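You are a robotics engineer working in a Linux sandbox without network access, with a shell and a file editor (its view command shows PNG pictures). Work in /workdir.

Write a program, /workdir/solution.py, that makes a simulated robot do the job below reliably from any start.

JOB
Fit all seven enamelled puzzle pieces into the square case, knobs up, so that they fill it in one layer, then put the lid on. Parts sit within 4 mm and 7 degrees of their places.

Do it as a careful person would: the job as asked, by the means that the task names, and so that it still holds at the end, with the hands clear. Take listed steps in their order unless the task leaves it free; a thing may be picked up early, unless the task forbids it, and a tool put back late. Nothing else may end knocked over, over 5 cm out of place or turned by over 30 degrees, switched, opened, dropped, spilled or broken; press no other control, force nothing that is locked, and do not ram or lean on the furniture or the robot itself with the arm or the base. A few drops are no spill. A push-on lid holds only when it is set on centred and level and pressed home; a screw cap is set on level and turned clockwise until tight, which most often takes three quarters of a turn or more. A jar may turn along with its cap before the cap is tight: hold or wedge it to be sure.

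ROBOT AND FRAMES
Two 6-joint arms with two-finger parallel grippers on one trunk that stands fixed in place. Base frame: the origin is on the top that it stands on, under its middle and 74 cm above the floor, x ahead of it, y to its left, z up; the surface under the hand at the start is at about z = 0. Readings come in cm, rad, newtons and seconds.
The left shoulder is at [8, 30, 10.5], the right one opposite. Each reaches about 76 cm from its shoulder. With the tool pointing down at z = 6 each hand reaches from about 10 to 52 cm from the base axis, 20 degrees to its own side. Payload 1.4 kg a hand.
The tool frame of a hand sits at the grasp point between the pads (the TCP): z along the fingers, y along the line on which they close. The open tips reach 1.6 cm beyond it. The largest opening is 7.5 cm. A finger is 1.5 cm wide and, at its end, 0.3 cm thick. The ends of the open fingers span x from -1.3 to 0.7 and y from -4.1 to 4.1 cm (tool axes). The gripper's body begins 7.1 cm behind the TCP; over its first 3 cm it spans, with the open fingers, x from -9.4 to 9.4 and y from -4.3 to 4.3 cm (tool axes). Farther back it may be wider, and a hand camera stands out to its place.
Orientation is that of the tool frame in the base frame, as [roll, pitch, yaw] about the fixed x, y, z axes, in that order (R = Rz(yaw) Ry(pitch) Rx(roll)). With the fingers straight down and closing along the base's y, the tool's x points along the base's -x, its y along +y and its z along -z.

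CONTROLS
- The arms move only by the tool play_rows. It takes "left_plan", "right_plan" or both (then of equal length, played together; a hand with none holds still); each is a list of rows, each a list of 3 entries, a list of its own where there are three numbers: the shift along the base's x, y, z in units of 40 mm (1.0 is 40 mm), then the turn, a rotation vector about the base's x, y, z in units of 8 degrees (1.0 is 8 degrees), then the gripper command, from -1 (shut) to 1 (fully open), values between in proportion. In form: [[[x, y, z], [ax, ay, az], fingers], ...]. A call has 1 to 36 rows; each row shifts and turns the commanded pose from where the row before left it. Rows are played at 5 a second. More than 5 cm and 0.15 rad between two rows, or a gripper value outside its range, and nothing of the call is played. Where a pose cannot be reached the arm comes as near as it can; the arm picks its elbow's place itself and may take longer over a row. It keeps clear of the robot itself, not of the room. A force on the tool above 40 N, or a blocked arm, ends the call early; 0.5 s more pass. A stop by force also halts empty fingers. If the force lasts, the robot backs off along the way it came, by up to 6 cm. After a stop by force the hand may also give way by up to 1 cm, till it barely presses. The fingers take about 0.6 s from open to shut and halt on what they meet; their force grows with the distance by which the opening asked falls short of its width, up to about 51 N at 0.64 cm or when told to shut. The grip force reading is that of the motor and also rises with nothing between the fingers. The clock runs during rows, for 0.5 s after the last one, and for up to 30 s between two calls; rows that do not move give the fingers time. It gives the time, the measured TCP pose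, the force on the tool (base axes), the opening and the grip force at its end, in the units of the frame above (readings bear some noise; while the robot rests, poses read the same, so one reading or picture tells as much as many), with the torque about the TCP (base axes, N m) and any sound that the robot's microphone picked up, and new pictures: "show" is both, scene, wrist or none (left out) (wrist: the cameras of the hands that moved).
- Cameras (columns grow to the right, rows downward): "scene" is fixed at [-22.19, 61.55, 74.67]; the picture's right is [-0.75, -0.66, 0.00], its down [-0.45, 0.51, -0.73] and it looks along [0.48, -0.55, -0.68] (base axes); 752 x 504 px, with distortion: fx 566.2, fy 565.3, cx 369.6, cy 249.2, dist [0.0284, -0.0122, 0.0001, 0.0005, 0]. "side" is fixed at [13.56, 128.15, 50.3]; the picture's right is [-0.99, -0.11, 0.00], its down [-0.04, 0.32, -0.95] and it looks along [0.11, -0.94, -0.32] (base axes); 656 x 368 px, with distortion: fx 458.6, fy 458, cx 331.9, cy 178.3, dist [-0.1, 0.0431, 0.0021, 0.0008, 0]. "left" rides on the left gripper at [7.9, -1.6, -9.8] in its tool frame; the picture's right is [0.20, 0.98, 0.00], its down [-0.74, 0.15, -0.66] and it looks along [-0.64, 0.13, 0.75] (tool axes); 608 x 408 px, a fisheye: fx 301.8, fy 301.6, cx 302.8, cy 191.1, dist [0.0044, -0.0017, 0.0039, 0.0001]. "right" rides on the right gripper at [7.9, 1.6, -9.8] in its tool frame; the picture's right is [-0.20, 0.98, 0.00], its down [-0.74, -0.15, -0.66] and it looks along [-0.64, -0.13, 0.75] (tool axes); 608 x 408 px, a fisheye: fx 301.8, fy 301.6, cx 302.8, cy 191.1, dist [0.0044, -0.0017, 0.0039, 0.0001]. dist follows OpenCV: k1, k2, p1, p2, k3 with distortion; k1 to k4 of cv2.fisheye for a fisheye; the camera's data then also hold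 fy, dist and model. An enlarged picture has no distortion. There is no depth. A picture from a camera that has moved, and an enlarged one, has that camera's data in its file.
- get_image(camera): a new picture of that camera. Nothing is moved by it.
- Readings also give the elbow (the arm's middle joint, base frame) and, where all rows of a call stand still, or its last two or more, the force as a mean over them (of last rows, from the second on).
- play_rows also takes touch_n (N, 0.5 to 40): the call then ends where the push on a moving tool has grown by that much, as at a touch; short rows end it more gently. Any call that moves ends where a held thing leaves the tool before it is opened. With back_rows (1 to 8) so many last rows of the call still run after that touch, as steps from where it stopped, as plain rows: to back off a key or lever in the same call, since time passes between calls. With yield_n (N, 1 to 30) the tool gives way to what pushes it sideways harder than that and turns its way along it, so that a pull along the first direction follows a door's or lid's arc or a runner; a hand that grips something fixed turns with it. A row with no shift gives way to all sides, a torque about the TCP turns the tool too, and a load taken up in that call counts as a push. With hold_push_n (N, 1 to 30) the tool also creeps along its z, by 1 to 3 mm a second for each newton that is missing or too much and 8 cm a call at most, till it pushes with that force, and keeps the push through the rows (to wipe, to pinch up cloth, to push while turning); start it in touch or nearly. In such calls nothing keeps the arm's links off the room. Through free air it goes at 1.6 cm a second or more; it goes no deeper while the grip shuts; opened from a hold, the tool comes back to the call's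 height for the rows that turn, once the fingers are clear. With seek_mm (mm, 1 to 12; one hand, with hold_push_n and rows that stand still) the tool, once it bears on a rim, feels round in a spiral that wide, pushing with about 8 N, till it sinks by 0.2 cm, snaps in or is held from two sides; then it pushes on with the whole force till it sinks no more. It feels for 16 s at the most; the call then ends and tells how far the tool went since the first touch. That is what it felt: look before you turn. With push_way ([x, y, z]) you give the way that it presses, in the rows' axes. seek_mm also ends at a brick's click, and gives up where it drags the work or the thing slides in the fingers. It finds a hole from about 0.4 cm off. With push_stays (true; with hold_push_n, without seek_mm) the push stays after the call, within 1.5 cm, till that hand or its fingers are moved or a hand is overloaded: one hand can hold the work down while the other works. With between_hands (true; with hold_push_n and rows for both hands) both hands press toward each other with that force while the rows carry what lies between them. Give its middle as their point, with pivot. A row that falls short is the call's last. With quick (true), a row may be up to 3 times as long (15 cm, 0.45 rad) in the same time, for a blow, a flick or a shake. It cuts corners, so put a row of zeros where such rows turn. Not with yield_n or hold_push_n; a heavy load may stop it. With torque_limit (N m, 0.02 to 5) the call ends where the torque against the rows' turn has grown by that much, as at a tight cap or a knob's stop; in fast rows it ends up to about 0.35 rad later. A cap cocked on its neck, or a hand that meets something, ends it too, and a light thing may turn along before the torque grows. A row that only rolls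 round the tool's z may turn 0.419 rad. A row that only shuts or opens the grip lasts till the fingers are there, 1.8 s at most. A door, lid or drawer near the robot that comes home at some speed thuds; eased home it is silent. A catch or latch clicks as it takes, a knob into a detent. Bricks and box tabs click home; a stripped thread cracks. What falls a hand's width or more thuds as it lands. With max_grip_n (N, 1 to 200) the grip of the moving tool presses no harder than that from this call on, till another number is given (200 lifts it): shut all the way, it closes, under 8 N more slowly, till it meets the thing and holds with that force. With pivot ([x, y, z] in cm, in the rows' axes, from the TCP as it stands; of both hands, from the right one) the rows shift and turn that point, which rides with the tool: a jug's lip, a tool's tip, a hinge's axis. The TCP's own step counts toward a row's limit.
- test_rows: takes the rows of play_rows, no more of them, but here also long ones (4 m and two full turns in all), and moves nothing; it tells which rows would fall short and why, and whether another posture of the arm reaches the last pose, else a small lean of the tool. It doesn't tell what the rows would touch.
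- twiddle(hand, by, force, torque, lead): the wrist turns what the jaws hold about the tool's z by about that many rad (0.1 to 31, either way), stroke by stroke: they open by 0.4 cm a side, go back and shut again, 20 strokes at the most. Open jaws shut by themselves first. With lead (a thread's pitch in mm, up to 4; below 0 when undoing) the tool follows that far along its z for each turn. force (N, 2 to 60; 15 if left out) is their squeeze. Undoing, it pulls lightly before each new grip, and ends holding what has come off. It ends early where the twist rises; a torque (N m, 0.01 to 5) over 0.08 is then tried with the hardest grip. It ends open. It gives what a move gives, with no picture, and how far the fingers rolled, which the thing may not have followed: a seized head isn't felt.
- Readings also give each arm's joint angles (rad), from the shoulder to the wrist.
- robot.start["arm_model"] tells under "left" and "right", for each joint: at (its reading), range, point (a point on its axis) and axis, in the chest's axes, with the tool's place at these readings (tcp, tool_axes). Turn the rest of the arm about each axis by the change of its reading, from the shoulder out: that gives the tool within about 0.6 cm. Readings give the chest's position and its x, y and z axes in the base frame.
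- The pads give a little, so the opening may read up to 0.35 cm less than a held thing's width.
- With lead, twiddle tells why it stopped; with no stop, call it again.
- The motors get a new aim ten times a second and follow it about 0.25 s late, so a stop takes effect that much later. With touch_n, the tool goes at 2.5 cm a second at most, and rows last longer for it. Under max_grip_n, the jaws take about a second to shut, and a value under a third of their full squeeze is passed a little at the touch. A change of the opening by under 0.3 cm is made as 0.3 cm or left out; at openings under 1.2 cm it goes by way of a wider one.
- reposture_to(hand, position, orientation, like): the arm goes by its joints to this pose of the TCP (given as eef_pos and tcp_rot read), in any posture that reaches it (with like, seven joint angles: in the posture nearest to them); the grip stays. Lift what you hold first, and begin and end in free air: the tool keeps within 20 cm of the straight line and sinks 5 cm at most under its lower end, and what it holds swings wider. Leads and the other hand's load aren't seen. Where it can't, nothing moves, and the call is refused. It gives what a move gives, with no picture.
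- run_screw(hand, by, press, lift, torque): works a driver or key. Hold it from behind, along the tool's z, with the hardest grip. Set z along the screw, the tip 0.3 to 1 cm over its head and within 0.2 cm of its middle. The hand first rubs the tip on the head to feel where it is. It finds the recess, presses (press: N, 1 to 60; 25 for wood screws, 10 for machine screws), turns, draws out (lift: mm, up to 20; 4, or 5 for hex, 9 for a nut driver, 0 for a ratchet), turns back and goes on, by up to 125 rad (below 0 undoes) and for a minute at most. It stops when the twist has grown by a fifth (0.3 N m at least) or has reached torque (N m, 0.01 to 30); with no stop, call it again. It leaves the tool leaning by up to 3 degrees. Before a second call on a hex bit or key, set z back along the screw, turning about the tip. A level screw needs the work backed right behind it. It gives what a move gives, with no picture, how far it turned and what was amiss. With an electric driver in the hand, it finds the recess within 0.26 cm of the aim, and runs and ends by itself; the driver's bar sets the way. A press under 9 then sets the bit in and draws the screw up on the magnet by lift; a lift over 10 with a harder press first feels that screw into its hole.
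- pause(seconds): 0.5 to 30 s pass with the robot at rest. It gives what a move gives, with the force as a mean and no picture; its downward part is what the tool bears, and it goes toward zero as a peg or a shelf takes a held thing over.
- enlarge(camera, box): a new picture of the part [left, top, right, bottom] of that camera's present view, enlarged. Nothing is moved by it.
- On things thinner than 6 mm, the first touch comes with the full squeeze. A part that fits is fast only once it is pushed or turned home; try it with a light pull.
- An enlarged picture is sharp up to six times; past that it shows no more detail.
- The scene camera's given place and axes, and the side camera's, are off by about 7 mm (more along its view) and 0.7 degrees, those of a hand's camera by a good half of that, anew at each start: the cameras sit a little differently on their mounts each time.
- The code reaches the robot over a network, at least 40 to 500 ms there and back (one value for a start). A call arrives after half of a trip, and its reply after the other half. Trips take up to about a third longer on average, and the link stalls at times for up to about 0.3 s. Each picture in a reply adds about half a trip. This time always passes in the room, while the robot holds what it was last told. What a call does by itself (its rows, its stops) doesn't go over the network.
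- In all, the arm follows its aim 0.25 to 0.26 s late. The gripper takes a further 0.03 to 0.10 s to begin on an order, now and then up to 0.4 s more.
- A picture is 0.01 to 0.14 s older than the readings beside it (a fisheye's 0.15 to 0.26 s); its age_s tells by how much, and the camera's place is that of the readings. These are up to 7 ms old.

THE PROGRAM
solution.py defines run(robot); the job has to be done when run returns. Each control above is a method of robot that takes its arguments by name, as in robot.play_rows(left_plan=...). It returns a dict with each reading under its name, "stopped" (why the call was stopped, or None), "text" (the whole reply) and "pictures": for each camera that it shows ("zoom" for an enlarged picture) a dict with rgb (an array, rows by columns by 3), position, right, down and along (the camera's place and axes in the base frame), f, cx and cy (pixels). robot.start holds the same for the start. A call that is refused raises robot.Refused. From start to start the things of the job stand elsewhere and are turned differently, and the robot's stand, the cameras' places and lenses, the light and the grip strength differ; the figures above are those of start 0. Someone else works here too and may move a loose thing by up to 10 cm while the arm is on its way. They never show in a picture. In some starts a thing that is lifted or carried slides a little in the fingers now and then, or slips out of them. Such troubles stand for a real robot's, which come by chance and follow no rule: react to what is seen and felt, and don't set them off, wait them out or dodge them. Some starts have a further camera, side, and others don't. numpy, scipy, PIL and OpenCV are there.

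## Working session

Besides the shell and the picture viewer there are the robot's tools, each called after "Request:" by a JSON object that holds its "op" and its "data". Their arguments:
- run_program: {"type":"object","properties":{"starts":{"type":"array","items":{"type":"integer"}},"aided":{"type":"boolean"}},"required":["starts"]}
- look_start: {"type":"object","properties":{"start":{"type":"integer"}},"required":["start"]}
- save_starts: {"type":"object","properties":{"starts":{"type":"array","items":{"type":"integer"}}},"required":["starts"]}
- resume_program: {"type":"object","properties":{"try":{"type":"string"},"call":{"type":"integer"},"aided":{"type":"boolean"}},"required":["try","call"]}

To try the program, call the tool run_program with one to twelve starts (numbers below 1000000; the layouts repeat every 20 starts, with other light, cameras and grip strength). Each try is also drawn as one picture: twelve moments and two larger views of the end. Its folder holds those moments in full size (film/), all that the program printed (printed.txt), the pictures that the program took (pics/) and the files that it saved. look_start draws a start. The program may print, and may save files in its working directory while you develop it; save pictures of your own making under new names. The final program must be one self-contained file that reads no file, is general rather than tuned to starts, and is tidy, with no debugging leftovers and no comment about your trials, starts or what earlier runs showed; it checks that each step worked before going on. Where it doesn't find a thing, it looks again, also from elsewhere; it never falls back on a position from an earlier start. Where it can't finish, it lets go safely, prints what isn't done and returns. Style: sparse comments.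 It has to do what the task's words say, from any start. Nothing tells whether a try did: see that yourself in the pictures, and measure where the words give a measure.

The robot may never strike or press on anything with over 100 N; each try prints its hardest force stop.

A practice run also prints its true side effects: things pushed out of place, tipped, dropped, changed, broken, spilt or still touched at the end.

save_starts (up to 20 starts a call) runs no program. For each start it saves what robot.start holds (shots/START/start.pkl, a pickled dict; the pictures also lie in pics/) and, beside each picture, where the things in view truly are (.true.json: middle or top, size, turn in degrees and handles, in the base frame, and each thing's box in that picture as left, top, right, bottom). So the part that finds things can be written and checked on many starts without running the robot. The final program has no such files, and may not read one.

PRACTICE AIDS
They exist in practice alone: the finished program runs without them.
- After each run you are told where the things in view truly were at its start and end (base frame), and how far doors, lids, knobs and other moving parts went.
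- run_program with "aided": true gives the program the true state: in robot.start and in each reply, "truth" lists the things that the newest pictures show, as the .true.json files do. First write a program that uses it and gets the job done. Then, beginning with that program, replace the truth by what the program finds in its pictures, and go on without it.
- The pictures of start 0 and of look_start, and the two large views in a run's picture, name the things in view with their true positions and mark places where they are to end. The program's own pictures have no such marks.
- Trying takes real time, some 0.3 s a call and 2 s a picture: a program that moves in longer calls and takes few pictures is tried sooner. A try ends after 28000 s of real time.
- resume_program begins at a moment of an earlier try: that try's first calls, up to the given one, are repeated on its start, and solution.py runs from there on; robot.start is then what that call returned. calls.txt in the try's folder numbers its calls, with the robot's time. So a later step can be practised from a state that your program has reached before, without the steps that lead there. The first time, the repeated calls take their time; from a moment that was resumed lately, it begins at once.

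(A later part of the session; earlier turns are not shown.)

```bash
cd /workdir/dev; cat env.sh; cat build.py; wc -l src/*.py; cat src/a_geom.py src/b_models.py
```

```text
export MALLOC_MMAP_THRESHOLD_=1000000000 MALLOC_TRIM_THRESHOLD_=2000000000 OPENBLAS_NUM_THREADS=1
cd /workdir/dev
import glob,sys,re
src=''.join(open(f).read() for f in sorted(glob.glob('/workdir/dev/src/*.py')))
L=src.split('\n')
if 'final' in sys.argv: out='\n'.join(l.replace('  #F','') for l in L if not l.endswith('#D'))
else: out='\n'.join(l for l in L if not l.endswith('#F'))+open('/workdir/dev/debug.py').read()+''.join(open(f).read() for f in sys.argv[1:])
open('/workdir/solution.py','w').write(out); compile(out,'solution.py','exec'); print(len(out.split('\n')),'lines')
  176 src/a_geom.py
  183 src/b_models.py
  195 src/c_vision.py
  162 src/d_arm.py
  130 src/e_world.py
  146 src/f_plan.py
  384 src/g_task.py
 1376 total
"""Fits the seven enamelled tangram pieces into their case and puts the lid on.

Lengths are in cm, angles in rad, poses are 4x4 matrices. The frame of a piece
or of the lid lies in its top face under the knob, that of the case under its middle.
"""
import itertools
from collections import namedtuple

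import cv2
import numpy as np
from numpy.linalg import inv, norm
from scipy.optimize import linear_sum_assignment
from scipy.spatial import ConvexHull
from scipy.spatial.transform import Rotation

# ---------------------------------------------------------------- geometry

UP = np.array([0.0, 0.0, 1.0])


def pose(shift=(0, 0, 0), turn=(0, 0, 0)):
    """Pose(s) from a shift and a rotation vector."""
    shift, turn = np.broadcast_arrays(np.asarray(shift, float), np.asarray(turn, float))
    T = np.zeros(shift.shape[:-1] + (4, 4))
    T[..., :3, :3] = Rotation.from_rotvec(turn.reshape(-1, 3).copy()).as_matrix().reshape(shift.shape + (3,))
    T[..., :3, 3] = shift
    T[..., 3, 3] = 1
    return T


def spin(angle, axis=2):
    return pose(turn=np.multiply.outer(angle, np.eye(3)[axis]))


def flat(x, y, z, yaw):
    return pose([x, y, z], [0, 0, yaw])


def lifted(T, height):
    return pose([0, 0, height]) @ T


def unpose(T):
    return np.r_[T[:3, 3], Rotation.from_matrix(T[:3, :3]).as_rotvec()]


def step(A, B):
    """Shift and rotation vector, in base axes, that take pose A to pose B."""
    return np.r_[B[:3, 3] - A[:3, 3], unpose(B @ inv(A))[3:]]


def stepped(T, d):
    return pose(T[:3, 3] + d[..., :3], d[..., 3:]) @ pose(-T[:3, 3]) @ T


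def apply(T, points):
    return points @ np.swapaxes(T[..., :3, :3], -1, -2) + T[..., None, :3, 3]


def yaw_of(T):
    return np.arctan2(T[1, 0] - T[0, 1], T[0, 0] + T[1, 1])


def tilt_of(T):
    return np.arccos(np.clip(T[2, 2], -1, 1))


def unit(v):
    return v / norm(v, axis=-1, keepdims=True)


def at_height(outline, z):
    return np.c_[outline, np.full(len(outline), float(z))]


def prism(outline, low, high):
    return np.r_[at_height(outline, low), at_height(outline, high)]


def circle(radius, n=10):
    a = np.arange(n) * 2 * np.pi / n
    return radius * np.c_[np.cos(a), np.sin(a)]


def square(half):
    return half * np.array([(-1.0, -1), (1, -1), (1, 1), (-1, 1)])


def inset(outline, d):
    e = unit(np.roll(outline, -1, 0) - outline)
    n = np.c_[-e[:, 1], e[:, 0]]
    m = np.roll(n, 1, 0)
    return outline + d * (n + m) / (1 + (n * m).sum(1, keepdims=True))


def solid(points):
    """The convex hull as rows (normal, offset), negative inside."""
    return np.unique(ConvexHull(points).equations.round(6), axis=0)


def column(outline):
    """The sides of an outline, without top or bottom."""
    planes = solid(prism(outline, 0, 1))
    return planes[np.abs(planes[:, 2]) < 0.5]


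def outside(planes, points):
    return (points @ planes[:, :3].T + planes[:, 3]).max(-1)


def hidden(points, eye, solids, margin):
    out = np.zeros(len(points), bool)
    for planes in solids:
        start = points @ planes[:, :3].T + planes[:, 3] - margin
        rate = (eye - points) @ planes[:, :3].T + 1e-9
        t = -start / rate
        out |= np.where(rate < 0, t, 0).max(1).clip(0) < np.where(rate > 0, t, 1).min(1).clip(max=1)
    return out


# -------------------------------------------------------------- kinematics

SHOULDER = {"left": np.array([6.0, 30, 10.5]), "right": np.array([6.0, -30, 10.5])}
LINKS = np.array([(0, 0, 0), (2, 0, 0), (0, 0, 26.4), (-6, 0, 24.5), (0, 0, 7.4), (0, 0, 0), (4.4, 0, 16.63)])
AXES = np.array([(0, 0, 1), (0, 1, 0), (0, 1, 0), (0, 1, 0), (-1, 0, 0), (0, 0, 1), (0, 0, 0)], float)
LOWEST = np.array([-2.58, -1.53, 0.035, -1.536, -1.53, -2.059])
HIGHEST = np.array([2.58, 2.05, 3.05, 1.536, 1.53, 2.059])
DOWN = spin(np.pi, 1)


def chain(side, q):
    """The frames of the six joints and of the tool."""
    joints = pose(LINKS, AXES * np.r_[q, 0][:, None])
    return np.array(list(itertools.accumulate(joints, np.matmul, initial=pose(SHOULDER[side])))[1:])


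def forward(side, q):
    return chain(side, q)[-1]


def inverse(side, T):
    """Joint angles for tool pose(s); nan beyond the arm's length."""
    X, Y, Z, p = np.moveaxis(T[..., :3, :], -1, 0)
    w = p - LINKS[6, 0] * X - LINKS[6, 2] * Z - SHOULDER[side]
    q1 = np.arctan2(w[..., 1], w[..., 0])

    def across(v):
        return v[..., 1] * np.cos(q1) - v[..., 0] * np.sin(q1)

    pitch = np.arctan2(Z[..., 0] * np.cos(q1) + Z[..., 1] * np.sin(q1), Z[..., 2]) % (2 * np.pi)
    r = np.hypot(w[..., 0], w[..., 1]) - LINKS[1, 0] - LINKS[4, 2] * np.sin(pitch)
    h = w[..., 2] - LINKS[4, 2] * np.cos(pitch)
    upper, fore = norm(LINKS[2]), norm(LINKS[3])
    with np.errstate(invalid="ignore"):
        elbow = np.arccos((r * r + h * h - upper ** 2 - fore ** 2) / (2 * upper * fore))
    q2 = np.arctan2(r, h) - np.arctan2(fore * np.sin(elbow), upper + fore * np.cos(elbow))
    q3 = elbow - np.arctan2(LINKS[3, 0], LINKS[3, 2])
    q5 = np.arcsin(across(Z).clip(-1, 1))
    return np.stack([q1, q2, q3, pitch - q2 - q3, q5, np.arctan2(across(X), across(Y))], -1)


def joint_room(q):
    return np.nan_to_num(np.minimum(q - LOWEST, HIGHEST - q), nan=-1).min(-1)


def finger_corners(width):
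    one = np.array([(x, y, z) for z, xs, thick in ((1.6, (-0.9, 0.4), 0.3), (0, (-2.3, 0.3), 0.7), (-5, (-7, -0.9), 3.1))
                    for x in xs for y in (width / 2, width / 2 + thick)])
    return one, one * [1, -1, 1]


def hand_solids(T, width):
    body = prism(square(1) * [6.2, 4.3] - [3.2, 0], -18, -5.5)
    return [solid(corners) @ inv(T) for corners in (*finger_corners(width), body)]


# ------------------------------------------------------------------ models

GOLD, BRASS, WOOD = (205, 180, 95), (150, 115, 45), (110, 45, 30)
BLUE, GREEN, TEAL, PINK = (25, 30, 140), (25, 115, 65), (35, 143, 160), (220, 140, 170)
RED, YELLOW, WHITE = (170, 32, 25), (215, 185, 30), (225, 225, 220)
GRID = 3.6
FLOOR, LEDGE, RIM = 0.9, 2.1, 2.8
CASE_OUTER, CASE_INNER = 8.35, 7.25
SEARCH = 4


def blade(centre, angle, length, width, skew=1.93, n=14):
    t = np.linspace(0, 1, n + 1)
    x, y = length * t, width * np.abs(np.sin(np.pi * t ** skew)) ** 0.795
    return np.r_[np.c_[x, -y], np.c_[x, y][-2:0:-1]] @ spin(angle)[:2, :2].T + centre


def flower(centre, first, length, width, colour):
    return [(blade(centre, first + i * np.pi / 4, length, width), colour, True) for i in range(8)]


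def sample(image, uv):
    rows = uv.reshape(len(uv), -1, 2).astype(np.float32)
    found = cv2.remap(image, rows, None, cv2.INTER_LINEAR, borderMode=cv2.BORDER_REPLICATE)
    return found.reshape(uv.shape[:-1] + image.shape[2:])


def peak(score, value):
    """For each row, the best place by score and its offset in steps, refined on value."""
    i, j = np.arange(len(score)), score[:, 1:-1].argmax(1) + 1
    a, b, c = value[i, j - 1], value[i, j], value[i, j + 1]
    offset = j - SEARCH + np.clip(0.5 * (a - c) / np.minimum(a - 2 * b + c, -1e-6), -1, 1)
    return (i, j), offset, b >= np.maximum(a, c)


def strips(points, normals, tangents, h, half, width):
    across = np.arange(-half, half + 1)[:, None, None] * h
    along = np.array([-1, 0, 1])[:, None] * width
    return points[:, None, None] + normals[:, None, None] * across + tangents[:, None, None] * along


class Enamel:
    """A piece or the lid: its shape, its painted top and the contours on it."""

    RES, HALF = 60, 5

    def __init__(self, name, outline, thickness, knob, symmetry, rim_colour, shapes):
        self.name, self.outline, self.thickness, self.symmetry = name, outline, thickness, symmetry
        self.knob_radius, self.top = knob
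        self.radius = norm(outline, axis=1).max()
        self.corners, self.footprint = prism(outline, -thickness, 0), column(outline)
        self.solids = [solid(self.corners), solid(prism(circle(self.knob_radius * 1.05), 0, self.top))]
        self.origin = self.radius + 1.5
        size = int(2 * self.origin * self.RES)
        image = np.full((3 * size, 3 * size, 3), rim_colour, np.uint8)
        layer = np.zeros(image.shape[:2], np.uint8)
        for j, (shape, colour, gilded) in enumerate(shapes):
            pixels = [np.round((3 * self.pixels(shape) + 1) * 16).astype(np.int32)]
            cv2.fillPoly(image, pixels, colour, shift=4)
            cv2.fillPoly(layer, pixels, j, shift=4)
            if gilded:
                cv2.polylines(image, pixels, True, GOLD, 6, shift=4)
        self.image = cv2.resize(image, (size, size), interpolation=cv2.INTER_AREA).astype(np.float32)
        layer = cv2.dilate(layer[1::3, 1::3], np.ones((5, 5), np.uint8))
        found = []
        for j, (shape, _, _) in enumerate(shapes):
            ring = np.r_[shape, shape[:1]]
            run = np.r_[0, norm(np.diff(ring, axis=0), axis=1).cumsum()]
            for s in np.arange(0.05, run[-1], 0.12 + 0.025 * self.radius):
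                k = np.searchsorted(run, s) - 1
                tangent = unit(ring[k + 1] - ring[k])
                point = ring[k] + tangent * (s - run[k])
                u, v = self.pixels(point).round().astype(int)
                if layer[v, u] <= j and norm(point) > self.knob_radius + 0.15:
                    found.append(np.r_[point, 0, tangent, 0, j])
        found = np.array(found)
        self.points, self.tangents = found[:, :3], found[:, 3:6]
        self.normals = np.cross(self.tangents, UP)
        self.telling = found[:, 6] < len(shapes) - 8
        self.cache = {}

    def pixels(self, points):
        return (points[..., :2] + self.origin) * self.RES

    def colours(self, points, blur):
        if blur not in self.cache:
            self.cache[blur] = cv2.GaussianBlur(self.image, (0, 0), blur * self.RES)
        return sample(self.cache[blur], self.pixels(points))

    def contours(self, picture, T, h, solids):
        """Matches colour profiles across the contours: points, tangents, shifts, weights, visibility."""
        lines = self.points, self.normals, self.tangents
        own = strips(*lines, h, self.HALF, h)
        mask = (outside(self.footprint, own[:, :, 1]) < h) & (norm(own[:, :, 1], axis=-1) > self.knob_radius)

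        def varying(profiles):
            m = mask[:, None, None]
            return (profiles - (profiles * m).sum(-1, keepdims=True) / m.sum(-1, keepdims=True)) * m

        expected = varying(self.colours(own, 0.9 * h).mean(2).swapaxes(1, 2)[:, None])
        seen = picture.colours(apply(T, strips(*lines, h, self.HALF + SEARCH, h)), 0.9 * h).mean(2)
        windows = varying(np.lib.stride_tricks.sliding_window_view(seen, 2 * self.HALF + 1, axis=1))
        match = (windows * expected).sum((2, 3)) / (norm(windows, axis=(2, 3)) + 8) / (norm(expected, axis=(2, 3)) + 1)
        best, offset, sharp = peak(match, match)
        visible = picture.shows(apply(T, self.points), solids + [self.solids[1] @ inv(T)], 0.03 + h)
        weight = np.clip((match[best] - 0.55) / 0.3, 0, 1) * sharp * visible
        return self.points, self.tangents, self.normals * offset[:, None] * h, weight, visible & self.telling


def redness(rgb):
    """About 1 on the red wood of case and lid, in shade and sheen alike; 0 or less on table, felt and brass."""
    return (np.log(rgb + 12) @ np.float32([1, -1.8, 0.8])).clip(-0.15, 0.35) / 0.35


class Case:
    """The case, known by the outer and inner edges of its red wood."""

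    name, symmetry, thickness, top = "case", 4, 0.0, RIM
    outline = square(CASE_OUTER)
    radius = CASE_OUTER * 2 ** 0.5
    corners, footprint = prism(outline, 0, RIM), column(outline)
    solids = [solid(apply(spin(k * np.pi / 2), prism(square(1) * [0.25, CASE_INNER + 0.5] + [CASE_INNER + 0.25, 0], 0, RIM - 0.1)))
              for k in range(4)]
    SECTION = np.array([(CASE_OUTER, 0.93), (CASE_OUTER, LEDGE), (7.75, 2.66), (7.61, RIM),
                        (7.39, RIM), (CASE_INNER, 2.66), (CASE_INNER, 0.92)])

    def contours(self, picture, T, h, solids):
        eye = (inv(T) @ picture.pose)[:3, 3]
        edges = []
        for out, tangent in spin(np.arange(4) * np.pi / 2)[:, :3, :2].swapaxes(1, 2):
            bearing = np.arctan2(self.SECTION[:, 0] - eye @ out, eye[2] - self.SECTION[:, 1])
            for j, sign in ((bearing[:4].argmax(), 1), (4 + bearing[4:].argmin(), -1)):
                r, z = self.SECTION[j]
                points = out * r + z * UP + np.linspace(0.5 - r, r - 0.5, 28)[:, None] * tangent
                at_rim = points + (eye - points) * (RIM - z) / (eye[2] - z)
                clear = (np.abs(at_rim @ tangent) < CASE_INNER - 0.3) | (sign > 0)
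                edges.append(np.c_[points, sign * unit(np.cross(tangent, eye - points)), 0 * points + tangent][clear])
        points, normals, tangents = np.hsplit(np.concatenate(edges), 3)
        seen = picture.colours(apply(T, strips(points, normals, tangents, h, 3 + SEARCH, 0.15)), 0.7 * h).mean(2)
        windows = np.lib.stride_tricks.sliding_window_view(seen, 7, axis=1)
        wood, beyond = windows[..., :2].mean(-1), windows[..., 5:].mean(-1)
        drop = redness(wood) - redness(beyond)
        slope = ((windows[..., 4] - windows[..., 2]) * unit(beyond - wood + 1e-3)).sum(-1)
        if h > 0.1:
            slope = drop = redness(windows[..., 2]) - redness(windows[..., 4])
        gate = np.clip((drop - 0.3) / 0.4, 0, 1)
        best, offset, sharp = peak(gate * slope, slope)
        visible = picture.shows(apply(T, points), solids, 0.1 + 2 * h)
        return points, tangents, normals * offset[:, None] * h, gate[best] * sharp * visible, visible


def piece(name, corners, symmetry, ground, leaf, petal, petal_size, leaf_sizes):
    nominal = np.array(corners, float) * GRID
    if len(nominal) == 3:
        nominal[:, 1] -= nominal[2, 1] * (2 ** 0.5 - 1)
    reach = norm(nominal, axis=1)
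    shapes = [(inset(nominal, 0.25), ground, False)]
    for corner, far in zip(nominal, reach > reach.mean()):
        size = leaf_sizes[0 if far else -1]
        shapes.append((blade((0, 0), np.arctan2(corner[1], corner[0]), *size, skew=1.59), leaf, True))
    shapes += flower((0, 0), 0, *petal_size, petal)
    return Enamel(name, inset(nominal, 0.06), 1.8, (0.6, 1.6), symmetry, BRASS, shapes)


def lid():
    shapes = [(square(6.98), GOLD, False), (square(6.83), TEAL, False)]
    for centre in square(4.695):
        shapes += flower(centre, 0, 1.608, 0.341, PINK) + [(circle(0.37, 16) + centre, YELLOW, False)]
    shapes += flower((0, 0), np.pi / 8, 4.954, 1.048, BLUE) + flower((0, 0), 0, 3.978, 0.852, WHITE)
    shapes += flower((0, 0), np.pi / 8, 2.577, 0.544, RED)
    return Enamel("lid", square(CASE_OUTER), 2.9, (0.95, 2.2), 4, WOOD, shapes)


HALF_SQUARE = np.array([(-1, 0), (1, 0), (0, 1)])
LARGE = piece("large triangle", 2 * HALF_SQUARE, 1, BLUE, GREEN, PINK, (2.64, 0.58), [(5.62, 0.551), (3.003, 0.612)])
MEDIUM = piece("medium triangle", 2 ** 0.5 * HALF_SQUARE, 1, RED, GREEN, WHITE, (1.757, 0.372), [(3.96, 0.398), (2.142, 0.398)])
SMALL = piece("small triangle", HALF_SQUARE, 1, YELLOW, GREEN, RED, (1.132, 0.238), [(2.795, 0.285), (1.508, 0.289)])
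SQUARE = piece("square", [(-1, 0), (0, -1), (1, 0), (0, 1)], 4, WHITE, GREEN, BLUE, (2.171, 0.455), [(2.565, 0.476)])
SLANTED = piece("slanted piece", [(-0.5, -0.5), (1.5, -0.5), (0.5, 0.5), (-1.5, 0.5)], 2, GREEN, TEAL, YELLOW,
                (1.45, 0.303), [(4.087, 0.351), (1.831, 0.355)])
LID, CASE = lid(), Case()
```

```bash
cd /workdir/dev; cat src/c_vision.py src/d_arm.py
```

```text
# ------------------------------------------------------------------ vision


class Picture:
    """A picture with its lens; the eye that took it tells where the camera is thought to be."""

    def __init__(self, data, eye):
        self.data, self.eye = data, eye
        self.size = np.array(data["rgb"].shape[1::-1])
        self.blurred = {}

    @property
    def pose(self):
        return self.eye.camera

    def project(self, points):
        c = (points - self.pose[:3, 3]) @ self.pose[:3, :3]
        r = np.hypot(c[..., 0], c[..., 1]) + 1e-9
        k = self.data.get("dist", (0, 0))
        t = np.arctan2(r, c[..., 2]) if self.data.get("model") == "fisheye" else r / np.maximum(c[..., 2], 0.3 * r)
        higher = k[2] + k[3] * t * t if len(k) == 4 else 0
        scale = t * (1 + t * t * (k[0] + t * t * (k[1] + t * t * higher))) / r
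        focal = self.data["f"], self.data.get("fy", self.data["f"])
        return c[..., :2] * scale[..., None] * focal + (self.data["cx"], self.data["cy"])

    def pixel_size(self, point):
        return norm(point - self.pose[:3, 3]) / self.data["f"]

    def colours(self, points, blur):
        """Colours at points of the room, smoothed by about blur cm."""
        pixels = blur / self.pixel_size(points.reshape(-1, 3)[::17].mean(0))
        sigma = 1.25 ** round(np.log(max(pixels ** 2 - 1.0, 0.1)) / 2 / np.log(1.25))
        if sigma not in self.blurred:
            self.blurred[sigma] = cv2.GaussianBlur(self.data["rgb"].astype(np.float32), (0, 0), sigma)
        return sample(self.blurred[sigma], self.project(points))

    def shows(self, points, solids=(), margin=0.0):
        uv = self.project(points)
        framed = ((uv > 3) & (uv < self.size - 4)).all(1)
        return framed & ~hidden(points, self.pose[:3, 3], self.eye.solids + list(solids), margin)


class Fit:
    """A pose fitted to a picture; info is its inverse covariance, as a shift and turn in its own frame."""

    def __init__(self, T, info, matched, visible):
        self.pose, self.info, self.matched = T, info, len(matched)
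        self.quality = len(matched) / max(len(visible), 25)
        by_direction = np.linalg.eigvals(np.linalg.solve(visible.T @ visible + 4 * np.eye(2), matched.T @ matched))
        self.good = self.quality > 0.5 and by_direction.real.min() > 0.3

    def turn_to(self, model, T):
        """Picks, of the poses that look alike, the one nearest to T."""
        period = 2 * np.pi / model.symmetry
        turn = spin(round(yaw_of(inv(self.pose) @ T) / period) * period)
        own = np.kron(np.eye(2), turn[:3, :3])
        self.pose, self.info = self.pose @ turn, own.T @ self.info @ own


def fit(picture, parts, T, solids=(), coarsest=0.16, spread=(1.5, 1.5, 1.5, 0.15, 0.15, 0.15)):
    """Fits a rigid group of (model, place in the group) to its contours, from coarse to fine."""
    start, eye = T, picture.pose[:3, 3]
    prior = np.array(spread) ** -2.0
    finest = max(0.03, 0.8 * picture.pixel_size(T[:3, 3]))
    levels = [h for h in (0.32, 0.16, 0.08, 0.04) if finest <= h <= coarsest] or [0.16]
    for h in np.repeat(levels, 2):
        own = [[planes @ inv(T @ place) for planes in model.solids] for model, place in parts]
        found = []
        for i, (model, place) in enumerate(parts):
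            blockers = sum(own[:i] + own[i + 1:], list(solids))
            points, tangents, shifts, weight, visible = model.contours(picture, T @ place, h, blockers)
            tangents = tangents @ place[:3, :3].T
            planes = unit(np.cross(apply(T @ place, points + shifts) - eye, tangents @ T[:3, :3].T))
            found.append(np.c_[apply(place, points), planes, tangents[:, :2], weight, visible])
        points, planes, tangents, weight, visible = np.hsplit(np.concatenate(found), [3, 6, 8, 9])
        for scale in (2, 2, 1, 1):
            error = ((apply(T, points) - eye) * planes).sum(1, keepdims=True)
            J = np.c_[planes @ T[:3, :3], np.cross(points, planes @ T[:3, :3])]
            w = weight / (1 + (error / (scale * h)) ** 2) ** 2 / (2 * h) ** 2
            info = J.T @ (J * w)
            d = -np.linalg.solve(info + np.diag(prior), (J * w * error).sum(0) + prior * unpose(inv(start) @ T))
            T = T @ pose(d[:3], d[3:])
    matched = (visible > 0) & (weight > 0.3) & (np.abs(error) < h)
    return Fit(T, info, tangents[matched[:, 0]], tangents[visible[:, 0] > 0])


def alone(model):
    return [(model, np.eye(4))]


def grid(half, spacing):
    x = np.arange(-int(half / spacing), int(half / spacing) + 1) * spacing
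    return np.stack(np.broadcast_arrays(x[None], x[:, None], 0.0), -1)


def peaks(score, least, count):
    tops = np.argwhere((score == cv2.dilate(score, np.ones((7, 7), np.uint8))) & (score > least))
    return sorted(map(tuple, tops), key=lambda at: -score[at])[:count]


class Overview:
    """A picture laid flat over the table, to find places worth a closer look."""

    SPACING = 0.5
    POINTS = grid(75, SPACING)[:, 55:205] + [55, 0, 2.2]

    def __init__(self, picture):
        self.picture, self.rgb = picture, picture.colours(self.POINTS, 0.12)
        points = self.POINTS.reshape(-1, 3)
        steep = unit(picture.pose[:3, 3] - points)[:, 2] > 0.35
        steep[steep] = picture.shows(points[steep])
        self.visible = steep.reshape(self.POINTS.shape[:2])

    def free(self, solids):
        points, free, eye = self.POINTS[self.visible], self.visible.copy(), self.picture.pose[:3, 3]
        free[free] = ~hidden(points + 4 * unit(points - eye), eye, solids, 0.7)
        return free

    def frames(self, solids):
        """Poses, from the camera, of square frames of red wood: the case or the lid."""
        wood = np.float32(redness(self.rgb).clip(0) * self.free(solids))
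        yaws, scores = np.arange(9) * np.pi / 18, []
        for yaw in yaws:
            r = np.abs(apply(spin(-yaw), grid(13, self.SPACING))).max(-1)
            ring, beside = np.abs(r - 7.8) < 0.9, np.abs(r - 7.8) < 2.5
            scores.append(cv2.filter2D(wood, -1, ring / ring.sum() - 0.5 * beside / beside.sum()))
        best, which = np.max(scores, 0), np.argmax(scores, 0)
        return [inv(self.picture.pose) @ flat(*self.POINTS[at][:2], 0, yaws[which[at]]) for at in peaks(best, 0.2, 3)]

    def blobs(self, solids):
        """Places, from the camera, where the colour is none of the greys and tans of table and felt."""
        log = np.log(self.rgb + 25)
        tint, tan = log[..., ::2] - log[..., 1:2], np.array([0.5, -0.87])
        odd = norm(tint - (tint @ tan).clip(-0.1, 0.6)[..., None] * tan, axis=-1)
        odd = (odd - np.median(odd[self.visible]) - 0.08).clip(0, 0.2) * 5 * self.free(solids)
        odd = cv2.GaussianBlur(np.float32(odd), (0, 0), 1.3 / self.SPACING)
        return [inv(self.picture.pose) @ pose(self.POINTS[at]) for at in peaks(odd, 0.06, 12)]


def centred(values):
    """Colours less their brightness and half of their tint, so that glare and shade matter little."""
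    mean = values.mean(-2, keepdims=True)
    return (values - 0.5 * mean - 0.5 * mean.mean(-1, keepdims=True)).reshape(*values.shape[:-2], -1)


def likeness(picture, model, poses, spacing):
    """How well the picture's colours match the model's at each of the poses."""
    points = grid(model.radius + spacing, spacing).reshape(-1, 3)
    points = points[(outside(model.footprint, points) < -0.1) & (norm(points, axis=1) > model.knob_radius)]
    seen = centred(picture.colours(apply(poses, points), spacing / 2))
    expected = centred(model.colours(points[None], spacing / 2))[0]
    return seen @ unit(expected) / (norm(seen, axis=1) + 10)


def settle(picture, model, T, spread):
    """Improves a rough pose by trying nearby ones."""
    rng = np.random.default_rng(0)
    for shrink in (1, 1, 0.8, 0.6, 0.5, 0.35, 0.25):
        d = rng.normal(size=(120, 7)) * np.array([0.35, 0.35, 0, 0.17, 0.17, 0.12, 0.025]) * spread * shrink
        d[0] = 0
        tried = pose(d[:, 6:] * (T - picture.pose)[:3, 3]) @ T @ pose(d[:, :3], d[:, 3:6])
        score = likeness(picture, model, tried, 0.15 + 0.04 * model.radius)
        T = tried[score.argmax()]
    return score.max(), T


def identify(picture, spot, models):
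    """The model and fit of the piece that lies near the spot, or None."""
    guesses = []
    for model in models:
        shifts = grid(1.0 + 0.3 * model.radius, 0.25 + 0.07 * model.radius).reshape(-1, 1, 3) + spot
        yaws = np.arange(0, 2 * np.pi / model.symmetry - 0.01, np.pi / 12)
        poses = pose(shifts, yaws[:, None] * UP)
        score = likeness(picture, model, poses.reshape(-1, 4, 4), 0.25 + 0.06 * model.radius).reshape(poses.shape[:2])
        by_yaw = score.max(0)
        for j in np.flatnonzero((by_yaw >= np.roll(by_yaw, 1)) & (by_yaw >= np.roll(by_yaw, -1))):
            guesses.append((by_yaw[j], model, poses[score[:, j].argmax(), j]))
    guesses = [(model, *settle(picture, model, T, 1)) for _, model, T in sorted(guesses, key=lambda g: -g[0])[:7]]
    fits = [(model, fit(picture, alone(model), T)) for model, score, T in sorted(guesses, key=lambda g: -g[1])[:3]
            if score > 0.45]
    whole = [(model, found) for model, found in fits
             if found.good and picture.shows(apply(found.pose, model.points[model.telling])).mean() > 0.8]
    return max(whole, key=lambda f: f[1].quality, default=None)


def refit(picture, parts, T, solids=()):
    """Fits from a pose that may be a cm or two off."""
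    model = parts[0][0]
    if model is CASE:
        T = fit(picture, parts, T, solids, coarsest=0.32).pose
    else:
        T = settle(picture, model, T, 0.6 if model is LID else 1)[1]
    return fit(picture, parts, T, solids, coarsest=0.32 if model in (CASE, LID) else 0.16)


# -------------------------------------------------------- cameras and arms


class Setback(Exception):
    """A step did not work, so things have to be looked at and planned again."""


def camera_pose(data):
    axes = np.array([data["right"], data["down"], data["along"]]).T
    return pose(data["position"], Rotation.from_matrix(axes).as_rotvec())


def tool_pose(reply, side):
    return pose(reply[side + "_eef_pos"], Rotation.from_euler("xyz", reply[side + "_tcp_rot"]).as_rotvec())


class Eye:
    """A camera that is fixed in the room."""

    def __init__(self, robot, name):
        self.robot, self.name, self.solids = robot, name, []
        self.lens = robot.start["pictures"][name]
        self.camera = camera_pose(self.lens)

    def picture(self, data):
        DEBUG.picture(self, data)  #D
        return Picture(data, self)

    def look(self):
        return self.picture(self.robot.get_image(camera=self.name)["pictures"][self.name])

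    def zoom(self, point, radius):
        """An enlarged picture round the point; the whole view if the point is not in it."""
        view = Picture(self.lens, self)
        uv = view.project(prism(circle(radius), -0.5, 0.5) + point)
        low, high = uv.min(0).clip(0).round(), np.minimum(uv.max(0), view.size).round()
        if (high - low).min() < 12 or (high - low).max() > 380:
            return self.look()
        return self.picture(self.robot.enlarge(camera=self.name, box=np.r_[low, high].astype(int).tolist())["pictures"]["zoom"])


class Arm(Eye):
    """An arm with its camera. Joint angles are as read; hand and camera poses are corrected by the world's estimates."""

    def __init__(self, robot, side, world, states):
        super().__init__(robot, side)
        self.world, self.states = world, states
        self.mount = inv(tool_pose(robot.start, side)) @ self.camera
        self.q = inverse(side, tool_pose(robot.start, side))
        self.width, self.fingers = robot.start[side + "_width"], 1.0
        self.held = self.hold = None
        self.refresh()

    def refresh(self):
        steady, passing, mounting = self.world.errors[self.states].reshape(3, 6)
        self.offsets = steady + passing
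        self.frames = chain(self.name, self.q + self.offsets)
        self.hand = self.frames[-1]
        self.camera = self.hand @ self.mount @ pose(mounting[:3], mounting[3:])
        self.solids = hand_solids(self.hand, self.width)
        if self.held:
            self.held.pose = self.hand @ self.hold

    def read(self, tool):
        q = inverse(self.name, tool)
        self.world.arm_moved(self, np.abs(q - self.q))
        self.q = q
        self.refresh()

    def picture(self, data):
        self.read(camera_pose(data) @ inv(self.mount))
        return super().picture(data)

    def play(self, steps, rest=1, **options):
        """Plays shifts and turns of the commanded pose, then rests for some rows."""
        rows = [[(d[:3] / 4).tolist(), (np.degrees(d[3:]) / 8).tolist(), self.fingers]
                for d in list(steps) + [np.zeros(6)] * rest]
        for first in range(0, len(rows), 36):
            try:
                reply = self.robot.play_rows(**{self.name + "_plan": rows[first:first + 36]}, **options)
            except self.robot.Refused as refusal:
                raise Setback(f"a move was refused: {refusal}")
            self.width = reply[self.name + "_width"]
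            self.read(tool_pose(reply, self.name))
            DEBUG.reply(self, reply)  #D
            if self.held and abs(self.width - 2 * self.held.model.knob_radius) > 0.5:
                lost, self.held = self.held, None
                self.world.doubt(lost)
                raise Setback(f"the {lost.model.name} is not in the fingers")
            if reply["stopped"] or "out of reach" in reply["text"]:
                raise Setback(f"the {self.name} arm was stopped: {reply['stopped'] or 'out of reach'}")

    def follow(self, path, pace=3.0):
        """Moves through the joint angles of the path, by about pace cm a row at most."""
        fine = [q for a, b in zip([self.q] + path, path) for q in np.linspace(a, b, int(np.abs(b - a).sum() / 0.012) + 2)[1:]]
        last, steps = forward(self.name, self.q), []
        for i, q in enumerate(fine):
            T = forward(self.name, q)
            d = step(last, T)
            if norm(d[:3]) > pace or norm(d[3:]) > 0.12 or i == len(fine) - 1:
                steps.append(d)
                last = T
        self.play(steps)

    def open_to(self, width):
        self.fingers = width / 3.75 - 1
        self.play([], rest=4)

    def joints_for(self, H):
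        """Joint angles for the hand pose, leaned outward as far as the wrist's limit demands."""
        axis = unit(np.cross(H[:3, 3] - SHOULDER[self.name], UP))
        q = inverse(self.name, stepped(H, np.outer(np.arange(0, 0.9, 0.01), np.r_[0, 0, 0, axis]))) - self.offsets
        possible = joint_room(q) > 0.01
        if not possible.any():
            raise Setback(f"the {self.name} arm cannot reach a pose")
        return q[possible.argmax()]

    def outline(self, q):
        """Corner points of the fingers and of what they hold."""
        points = np.concatenate(finger_corners(self.width))
        if self.held:
            points = np.r_[points, apply(self.hold, self.held.model.corners)]
        return apply(forward(self.name, q + self.offsets), points)

    def raised(self, q, floor):
        H = forward(self.name, q + self.offsets)
        for height in np.arange(0.4, 14, 0.4):
            if self.outline(q)[:, 2].min() >= floor:
                break
            q = self.joints_for(lifted(H, height))
        return q

    def travel(self, goal):
        """Goes up, over whatever lies on the way, and down to the joint angles of the goal."""
        way = np.linspace(self.q, goal, int(np.abs(goal - self.q).max() / 0.15) + 2)
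        floor = self.world.height_under([self.outline(q) for q in way], self.held) + 1.1
        way = np.linspace(self.raised(self.q, floor), self.raised(goal, floor), len(way))
        self.follow([self.raised(q, floor) for q in way] + [goal])

    def steer(self, H):
        """One move by what the readings lack of the hand pose; returns what they lack after it."""
        q = self.joints_for(H)
        self.follow([q], pace=1.0)
        return step(forward(self.name, self.q), forward(self.name, q))

    def settle(self, H, tolerance, tries=5):
        for _ in range(tries):
            lack = self.steer(H)
            if norm(lack * [1, 1, 0.5, 3, 3, 6]) < tolerance:
                break

    def lower(self, H, stride=0.3):
        """Goes down to the hand pose in short, corrected steps; False where something holds the hand up."""
        height = self.hand[2, 3] - H[2, 3]
        for above in np.linspace(height, 0, int(max(height, 0) / stride) + 2)[1:]:
            lack = self.steer(lifted(H, above))
            DEBUG.note("lower", above, lack[:3], self.force)  #D
            if lack[2] < -0.3:
                return False
        return True
```

```bash
cd /workdir/dev; cat src/e_world.py src/f_plan.py
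```

```text
# ------------------------------------------------------------------- world


class Thing:
    def __init__(self, model, states):
        self.model, self.states = model, states
        self.pose = None
        self.sure = False
        self.slot = self.place = None
        self.failed = []

    def solids(self):
        return [planes @ inv(self.pose) for planes in self.model.solids]

    def hull(self):
        return solid(apply(self.pose, self.model.corners))


class World:
    """A Kalman filter over the poses of the things and the errors of the arms' readings.

    Each arm has steady joint offsets, passing ones (play and sag) and an offset of its camera.
    """

    PASSING = np.radians([0.15, 0.2, 0.2, 0.25, 0.15, 0.15])

    def __init__(self):
        models = CASE, LID, LARGE, LARGE, MEDIUM, SLANTED, SMALL, SMALL, SQUARE
        self.things = [Thing(model, slice(36 + 6 * i, 42 + 6 * i)) for i, model in enumerate(models)]
        self.case, self.lid, *self.pieces = self.things
        self.errors = np.zeros(36)
        spread = np.r_[[0.035] * 6, self.PASSING, 0.3, 0.3, 0.45, [0.007] * 3]
        self.cov = np.diag(np.r_[spread, spread, np.ones(6 * len(models))] ** 2)

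    def anchor(self, thing, T, shift=10.0, turn=0.5):
        """Starts the thing's estimate anew; the case always stands level on the table."""
        spread = np.repeat([shift, turn], 3)
        if thing is self.case:
            T, spread[2:5] = flat(T[0, 3], T[1, 3], 0, yaw_of(T)), (0.03, 0.001, 0.001)
        thing.pose, thing.sure = T, True
        self.cov[thing.states], self.cov[:, thing.states] = 0, 0
        self.cov[thing.states, thing.states] = np.diag(spread ** 2)
        self.carry_along()

    def doubt(self, thing):
        thing.sure, thing.slot, thing.place = False, None, None

    def nudged(self, thing):
        self.cov[thing.states, thing.states] += np.diag([0.2, 0.2, 0, 0, 0, 0.02]) ** 2

    def seated(self):
        return [thing for thing in self.pieces if thing.place is not None]

    def loose(self):
        return [thing for thing in self.pieces if thing.place is None]

    def missing(self):
        return [thing for thing in self.things if not thing.sure]

    def carry_along(self):
        for thing in self.seated():
            thing.pose = self.case.pose @ thing.place

    def arm_moved(self, arm, change):
        passing = np.arange(6, 12) + arm.states.start
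        keep = np.exp(-change / [0.01, 0.2, 0.2, 0.2, 0.2, 0.2] - change.sum())
        self.errors[passing] *= keep
        self.cov[passing] *= keep[:, None]
        self.cov[:, passing] *= keep
        self.cov[passing, passing] += self.PASSING ** 2 * (1 - keep ** 2)

    def sensitivity(self, arm, thing, found):
        """How a fit from the arm's camera depends on the states, and its own noise."""
        def turning(axes, points):
            return np.c_[np.cross(axes, found.pose[:3, 3] - points), axes].T

        joints = turning(np.einsum("jab,jb->ja", arm.frames[:6, :3, :3], AXES[:6]), arm.frames[:6, :3, 3])
        axes = arm.camera[:3, :3].T
        H = np.zeros((6, len(self.cov)))
        H[:, arm.states] = -np.c_[joints, joints, np.c_[axes, 0 * axes].T, turning(axes, arm.camera[:3, 3])]
        H[:, thing.states] = np.eye(6)
        own = np.kron(np.eye(2), found.pose[:3, :3])
        return H, own @ inv(found.info + 0.1 * np.eye(6)) @ own.T + np.diag(np.repeat([0.015, 0.002], 3) ** 2)

    def expects(self, arm, thing, found):
        H, noise = self.sensitivity(arm, thing, found)
        miss = step(thing.pose, found.pose)
        DEBUG.note("expects", arm.name, thing.model.name, found.quality, miss * [1, 1, 1, 57, 57, 57], miss @ np.linalg.solve(H @ self.cov @ H.T + noise, miss))  #D
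        return miss @ np.linalg.solve(H @ self.cov @ H.T + noise, miss) < 40

    def absorb(self, arm, thing, found):
        H, noise = self.sensitivity(arm, thing, found)
        gain = self.cov @ H.T @ inv(H @ self.cov @ H.T + noise)
        rest = np.eye(len(self.cov)) - gain @ H
        self.cov = rest @ self.cov @ rest.T + gain @ noise @ gain.T
        change = gain @ step(thing.pose, found.pose)
        self.errors += change[:36]
        for other in self.things:
            if other.sure:
                other.pose = stepped(other.pose, change[other.states])
        self.carry_along()
        arm.refresh()

    def others(self, *skip):
        return [thing for thing in self.things if thing.sure and thing not in skip]

    def solids(self, *skip):
        return [planes for thing in self.others(*skip) for planes in thing.solids()]

    def lying_on(self, thing, *skip):
        """The loose things that lie on the thing, or in it."""
        def covers(other):
            edges = np.linspace(other.model.outline, np.roll(other.model.outline, 1, 0), 12).reshape(-1, 2)
            points = apply(inv(thing.pose) @ other.pose, at_height(edges, -other.model.thickness))
            over = outside(thing.model.footprint, points) < -0.3
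            return over.any() and points[over, 2].mean() > -0.5

        return [other for other in self.others(thing, self.case, *self.seated(), *skip) if covers(other)]

    def height_under(self, outlines, skip):
        """The highest top near any of the outlines; that of the lid while something is not found."""
        height = 6.0 if self.missing() else 1.5
        for thing in self.others(skip):
            for points in outlines:
                middle = points[:, :2].mean(0)
                if norm(thing.pose[:2, 3] - middle) < thing.model.radius + norm(points[:, :2] - middle, axis=1).max() + 2:
                    height = max(height, thing.pose[2, 3] + thing.model.top + 0.2 * np.sin(tilt_of(thing.pose)) * thing.model.radius)
        return height


# ---------------------------------------------------------------- planning

PIECE_TOP, LID_TOP = FLOOR + LARGE.thickness, LEDGE + LID.thickness
SLOTS = [(model, flat(x, y, PIECE_TOP, np.radians(yaw))) for model, x, y, yaw in (
    (LARGE, 4.218, 0, 90), (LARGE, 0, 4.218, 180), (MEDIUM, -5.091, -5.091, 135), (SLANTED, 1.8, -5.4, 0),
    (SMALL, -5.709, 3.6, -90), (SQUARE, -3.6, 0, 0), (SMALL, 0, -2.109, 0))]
# The first pieces go close to the walls, which leaves the play to the last ones.
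SPREAD = 1.016

# A grasp is a turn about the knob and a lean about the line on which the fingers close.
TURNS, LEANS = np.radians(list(itertools.product(range(0, 360, 10), (-14, -7, 0, 7, 14, 21, 28, 35)))).T
KNOB_FRAMES = pose(np.outer(1.0 + 0.3 * np.abs(LEANS), UP), np.outer(TURNS, UP))
LEANED = spin(LEANS, 1) @ DOWN @ pose([0.2, 0, -0.9])
GRASPS = KNOB_FRAMES @ LEANED
LEAN_COST = (LEANS / 0.5) ** 4 + 0.3 * (LEANS / 0.5) ** 2
REGRASP_COST = 2.0
OPENING = 1.8
POSTS = np.array([(6, 30), (6, -30), (0, 0)])
BODY = at_height(np.array(list(itertools.product((-9.4, -4.7, 0, 4.7, 9.4), (-4.3, 0, 4.3)))), -7.1)

Plan = namedtuple("Plan", "cost arm thing grasp")


def grasp_poses(T):
    """Hand poses for all grasps: first square to the knob, then with the fingers closing level."""
    frames = T @ KNOB_FRAMES
    skew = np.array([0 * TURNS, -np.arctan2(frames[:, 2, 1], frames[:, 2, 2])])
    return frames @ pose(np.abs(skew)[..., None] * UP) @ spin(skew, 0) @ LEANED, skew


def strain(arm, H, lift, margin=0.05):
    """How near its limits the arm is at the hand poses and lift cm above them; inf where it cannot go."""
    room = np.minimum(*(joint_room(inverse(arm.name, lifted(H, up)) - arm.offsets) for up in (0, lift)))
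    body = apply(H, BODY[[0, 2, 6, 8, 12, 14]])[..., None, :2]
    free = norm(body - POSTS, axis=-1).min((-1, -2)) > 6 + 20 * margin
    return np.where(free & (room > margin), ((0.3 - room).clip(0) / 0.25) ** 2, np.inf)


def clear(H, width, solids):
    """Whether the hand keeps off the solids and the boards."""
    fingers = [np.linspace(c[:4], c[4:8], 3).reshape(-1, 3) for c in finger_corners(width)]
    fingers += [np.linspace(c[4:8], c[8:], 7).reshape(-1, 3) for c in finger_corners(width)]
    points = apply(H, np.concatenate(fingers + [BODY]))
    return points[:, 2].min() > 1.2 and all(outside(planes, points).min() > 0.15 for planes in solids)


def variants(model, T):
    return T @ spin(np.arange(model.symmetry) * 2 * np.pi / model.symmetry)


def pick_costs(arm, thing):
    H, skew = grasp_poses(thing.pose)
    cost = strain(arm, H, 1.5) + LEAN_COST + 6 * skew ** 2
    for failed_arm, failed in thing.failed:
        if failed_arm is arm:
            cost += np.exp(4 * (np.cos(TURNS - TURNS[failed[1]]) - 1)) * np.where(LEANS == LEANS[failed[1]], 1.2, 0.7)
    return cost


def place_costs(arm, model, goals):
    return strain(arm, goals[:, None] @ GRASPS, 3.0 if model is LID else 2.4)


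def direct_cost(arms, thing, goal):
    goals = variants(thing.model, goal)
    return min((pick_costs(arm, thing).min(0) + place_costs(arm, thing.model, goals)).min() for arm in arms)


def choose_pattern(world, arms):
    """The slots in the case's frame, in the quarter turn of the pattern that is easiest on the arms."""
    def cost(slots):
        table = np.array([[min(direct_cost(arms, thing, world.case.pose @ T), 2 * REGRASP_COST) if thing.model is model else 99
                           for thing in world.pieces] for model, T in slots])
        return table[linear_sum_assignment(table)].sum()

    return min(([(model, spin(k * np.pi / 2) @ T) for model, T in SLOTS] for k in range(4)), key=cost)


def staging(world, arms, thing, goal):
    """Level poses for the thing on free parts of the table, and the cost of going on from each to the goal."""
    model, near = thing.model, (thing.pose[:3, 3] + goal[:3, 3] + [20, 0, 0]) / 3
    points = np.array(list(itertools.product(range(16, 47, 3), range(-30, 31, 3), [FLOOR + model.thickness])))
    room = np.min([norm(points[:, None, :2] - POSTS, axis=-1).min(1) - 9]
                  + [outside(column(apply(other.pose, other.model.corners)[:, :2]), points)
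                     for other in world.things if other is not thing and other.pose is not None], 0)
    badness = 0.02 * norm(points - near, axis=1) + 3 * (model.radius + 1.5 - room).clip(0)
    best = badness.argsort()[:36]
    yaws = np.arange(0, 2 * np.pi / model.symmetry - 0.01, np.pi / 6)
    spots = pose(points[best, None], np.outer(yaws, UP)).reshape(-1, 4, 4)
    onward = np.min([(place_costs(arm, model, spots) + place_costs(arm, model, variants(model, goal)).min(0) + LEAN_COST).min(1)
                     for arm in arms], 0)
    return spots, onward.clip(max=20) + badness[best].repeat(len(yaws))


def cheapest(world, arm, thing, goals, extra):
    """The best plan of this arm that takes the thing to one of the goals and touches nothing else."""
    total = (place_costs(arm, thing.model, goals) + np.reshape(extra, (-1, 1)))[:, None] + pick_costs(arm, thing)
    picks, solids = grasp_poses(thing.pose)[0], world.solids(thing)
    fixed = world.solids(*world.loose(), world.lid)
    width = 2 * thing.model.knob_radius + OPENING
    for i, *grasp in zip(*np.unravel_index(total.argsort(None)[:400], total.shape)):
        grasp = tuple(grasp)
        if np.isinf(total[i][grasp]):
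            break
        if clear(picks[grasp], width, solids) and clear(goals[i] @ GRASPS[grasp[1]], width - 0.6, fixed):
            return Plan(total[i][grasp], arm, thing, grasp)
    return Plan(np.inf, arm, thing, None)


def plan_pick(world, arms, things, goal):
    """Plans a grasp that brings one of the things to the goal or, where none serves both ends, to a better place."""
    plans = [cheapest(world, arm, thing, variants(thing.model, goal), 0) for arm in arms for thing in things]
    if min(plan.cost for plan in plans) > REGRASP_COST:
        for thing in things:
            spots, onward = staging(world, arms, thing, goal)
            plans += [cheapest(world, arm, thing, spots, REGRASP_COST + onward) for arm in arms]
    best = min(plans, key=lambda plan: plan.cost)
    if np.isinf(best.cost):
        raise Setback(f"no arm can take the {best.thing.model.name}")
    return best


def play_round(model, places, seated):
    """The least gap between the piece, at each of the places in the case, and the walls or the seated pieces."""
    corners = apply(places, at_height(model.outline, 0))
    gap = CASE_INNER - np.abs(corners[..., :2]).max((-1, -2))
    for other in seated:
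        theirs = apply(other.place, at_height(other.model.outline, 0))
        apart = [(points @ shape.footprint[:, :3].T + shape.footprint[:, 3]).min(-2).max(-1)
                 for shape, points in ((other.model, apply(inv(other.place), corners)), (model, apply(inv(places), theirs)))]
        gap = np.minimum(gap, np.maximum(*apart))
    return gap


def roomiest(model, place, seated, enough, span):
    """The place within span cm that has enough play, or the most, and lies nearest; and that play."""
    shifts = grid(span, 0.02).reshape(-1, 3)
    places = pose(shifts) @ place
    gap = play_round(model, places, seated)
    best = (gap.clip(max=enough) - 0.1 * norm(shifts, axis=1)).argmax()
    return places[best], gap[best]


def offset_from(model, slot, place):
    """Shift and turn of the place from the slot."""
    return np.abs(min((unpose(inv(T) @ place) for T in variants(model, slot)), key=lambda d: abs(d[5])))
```

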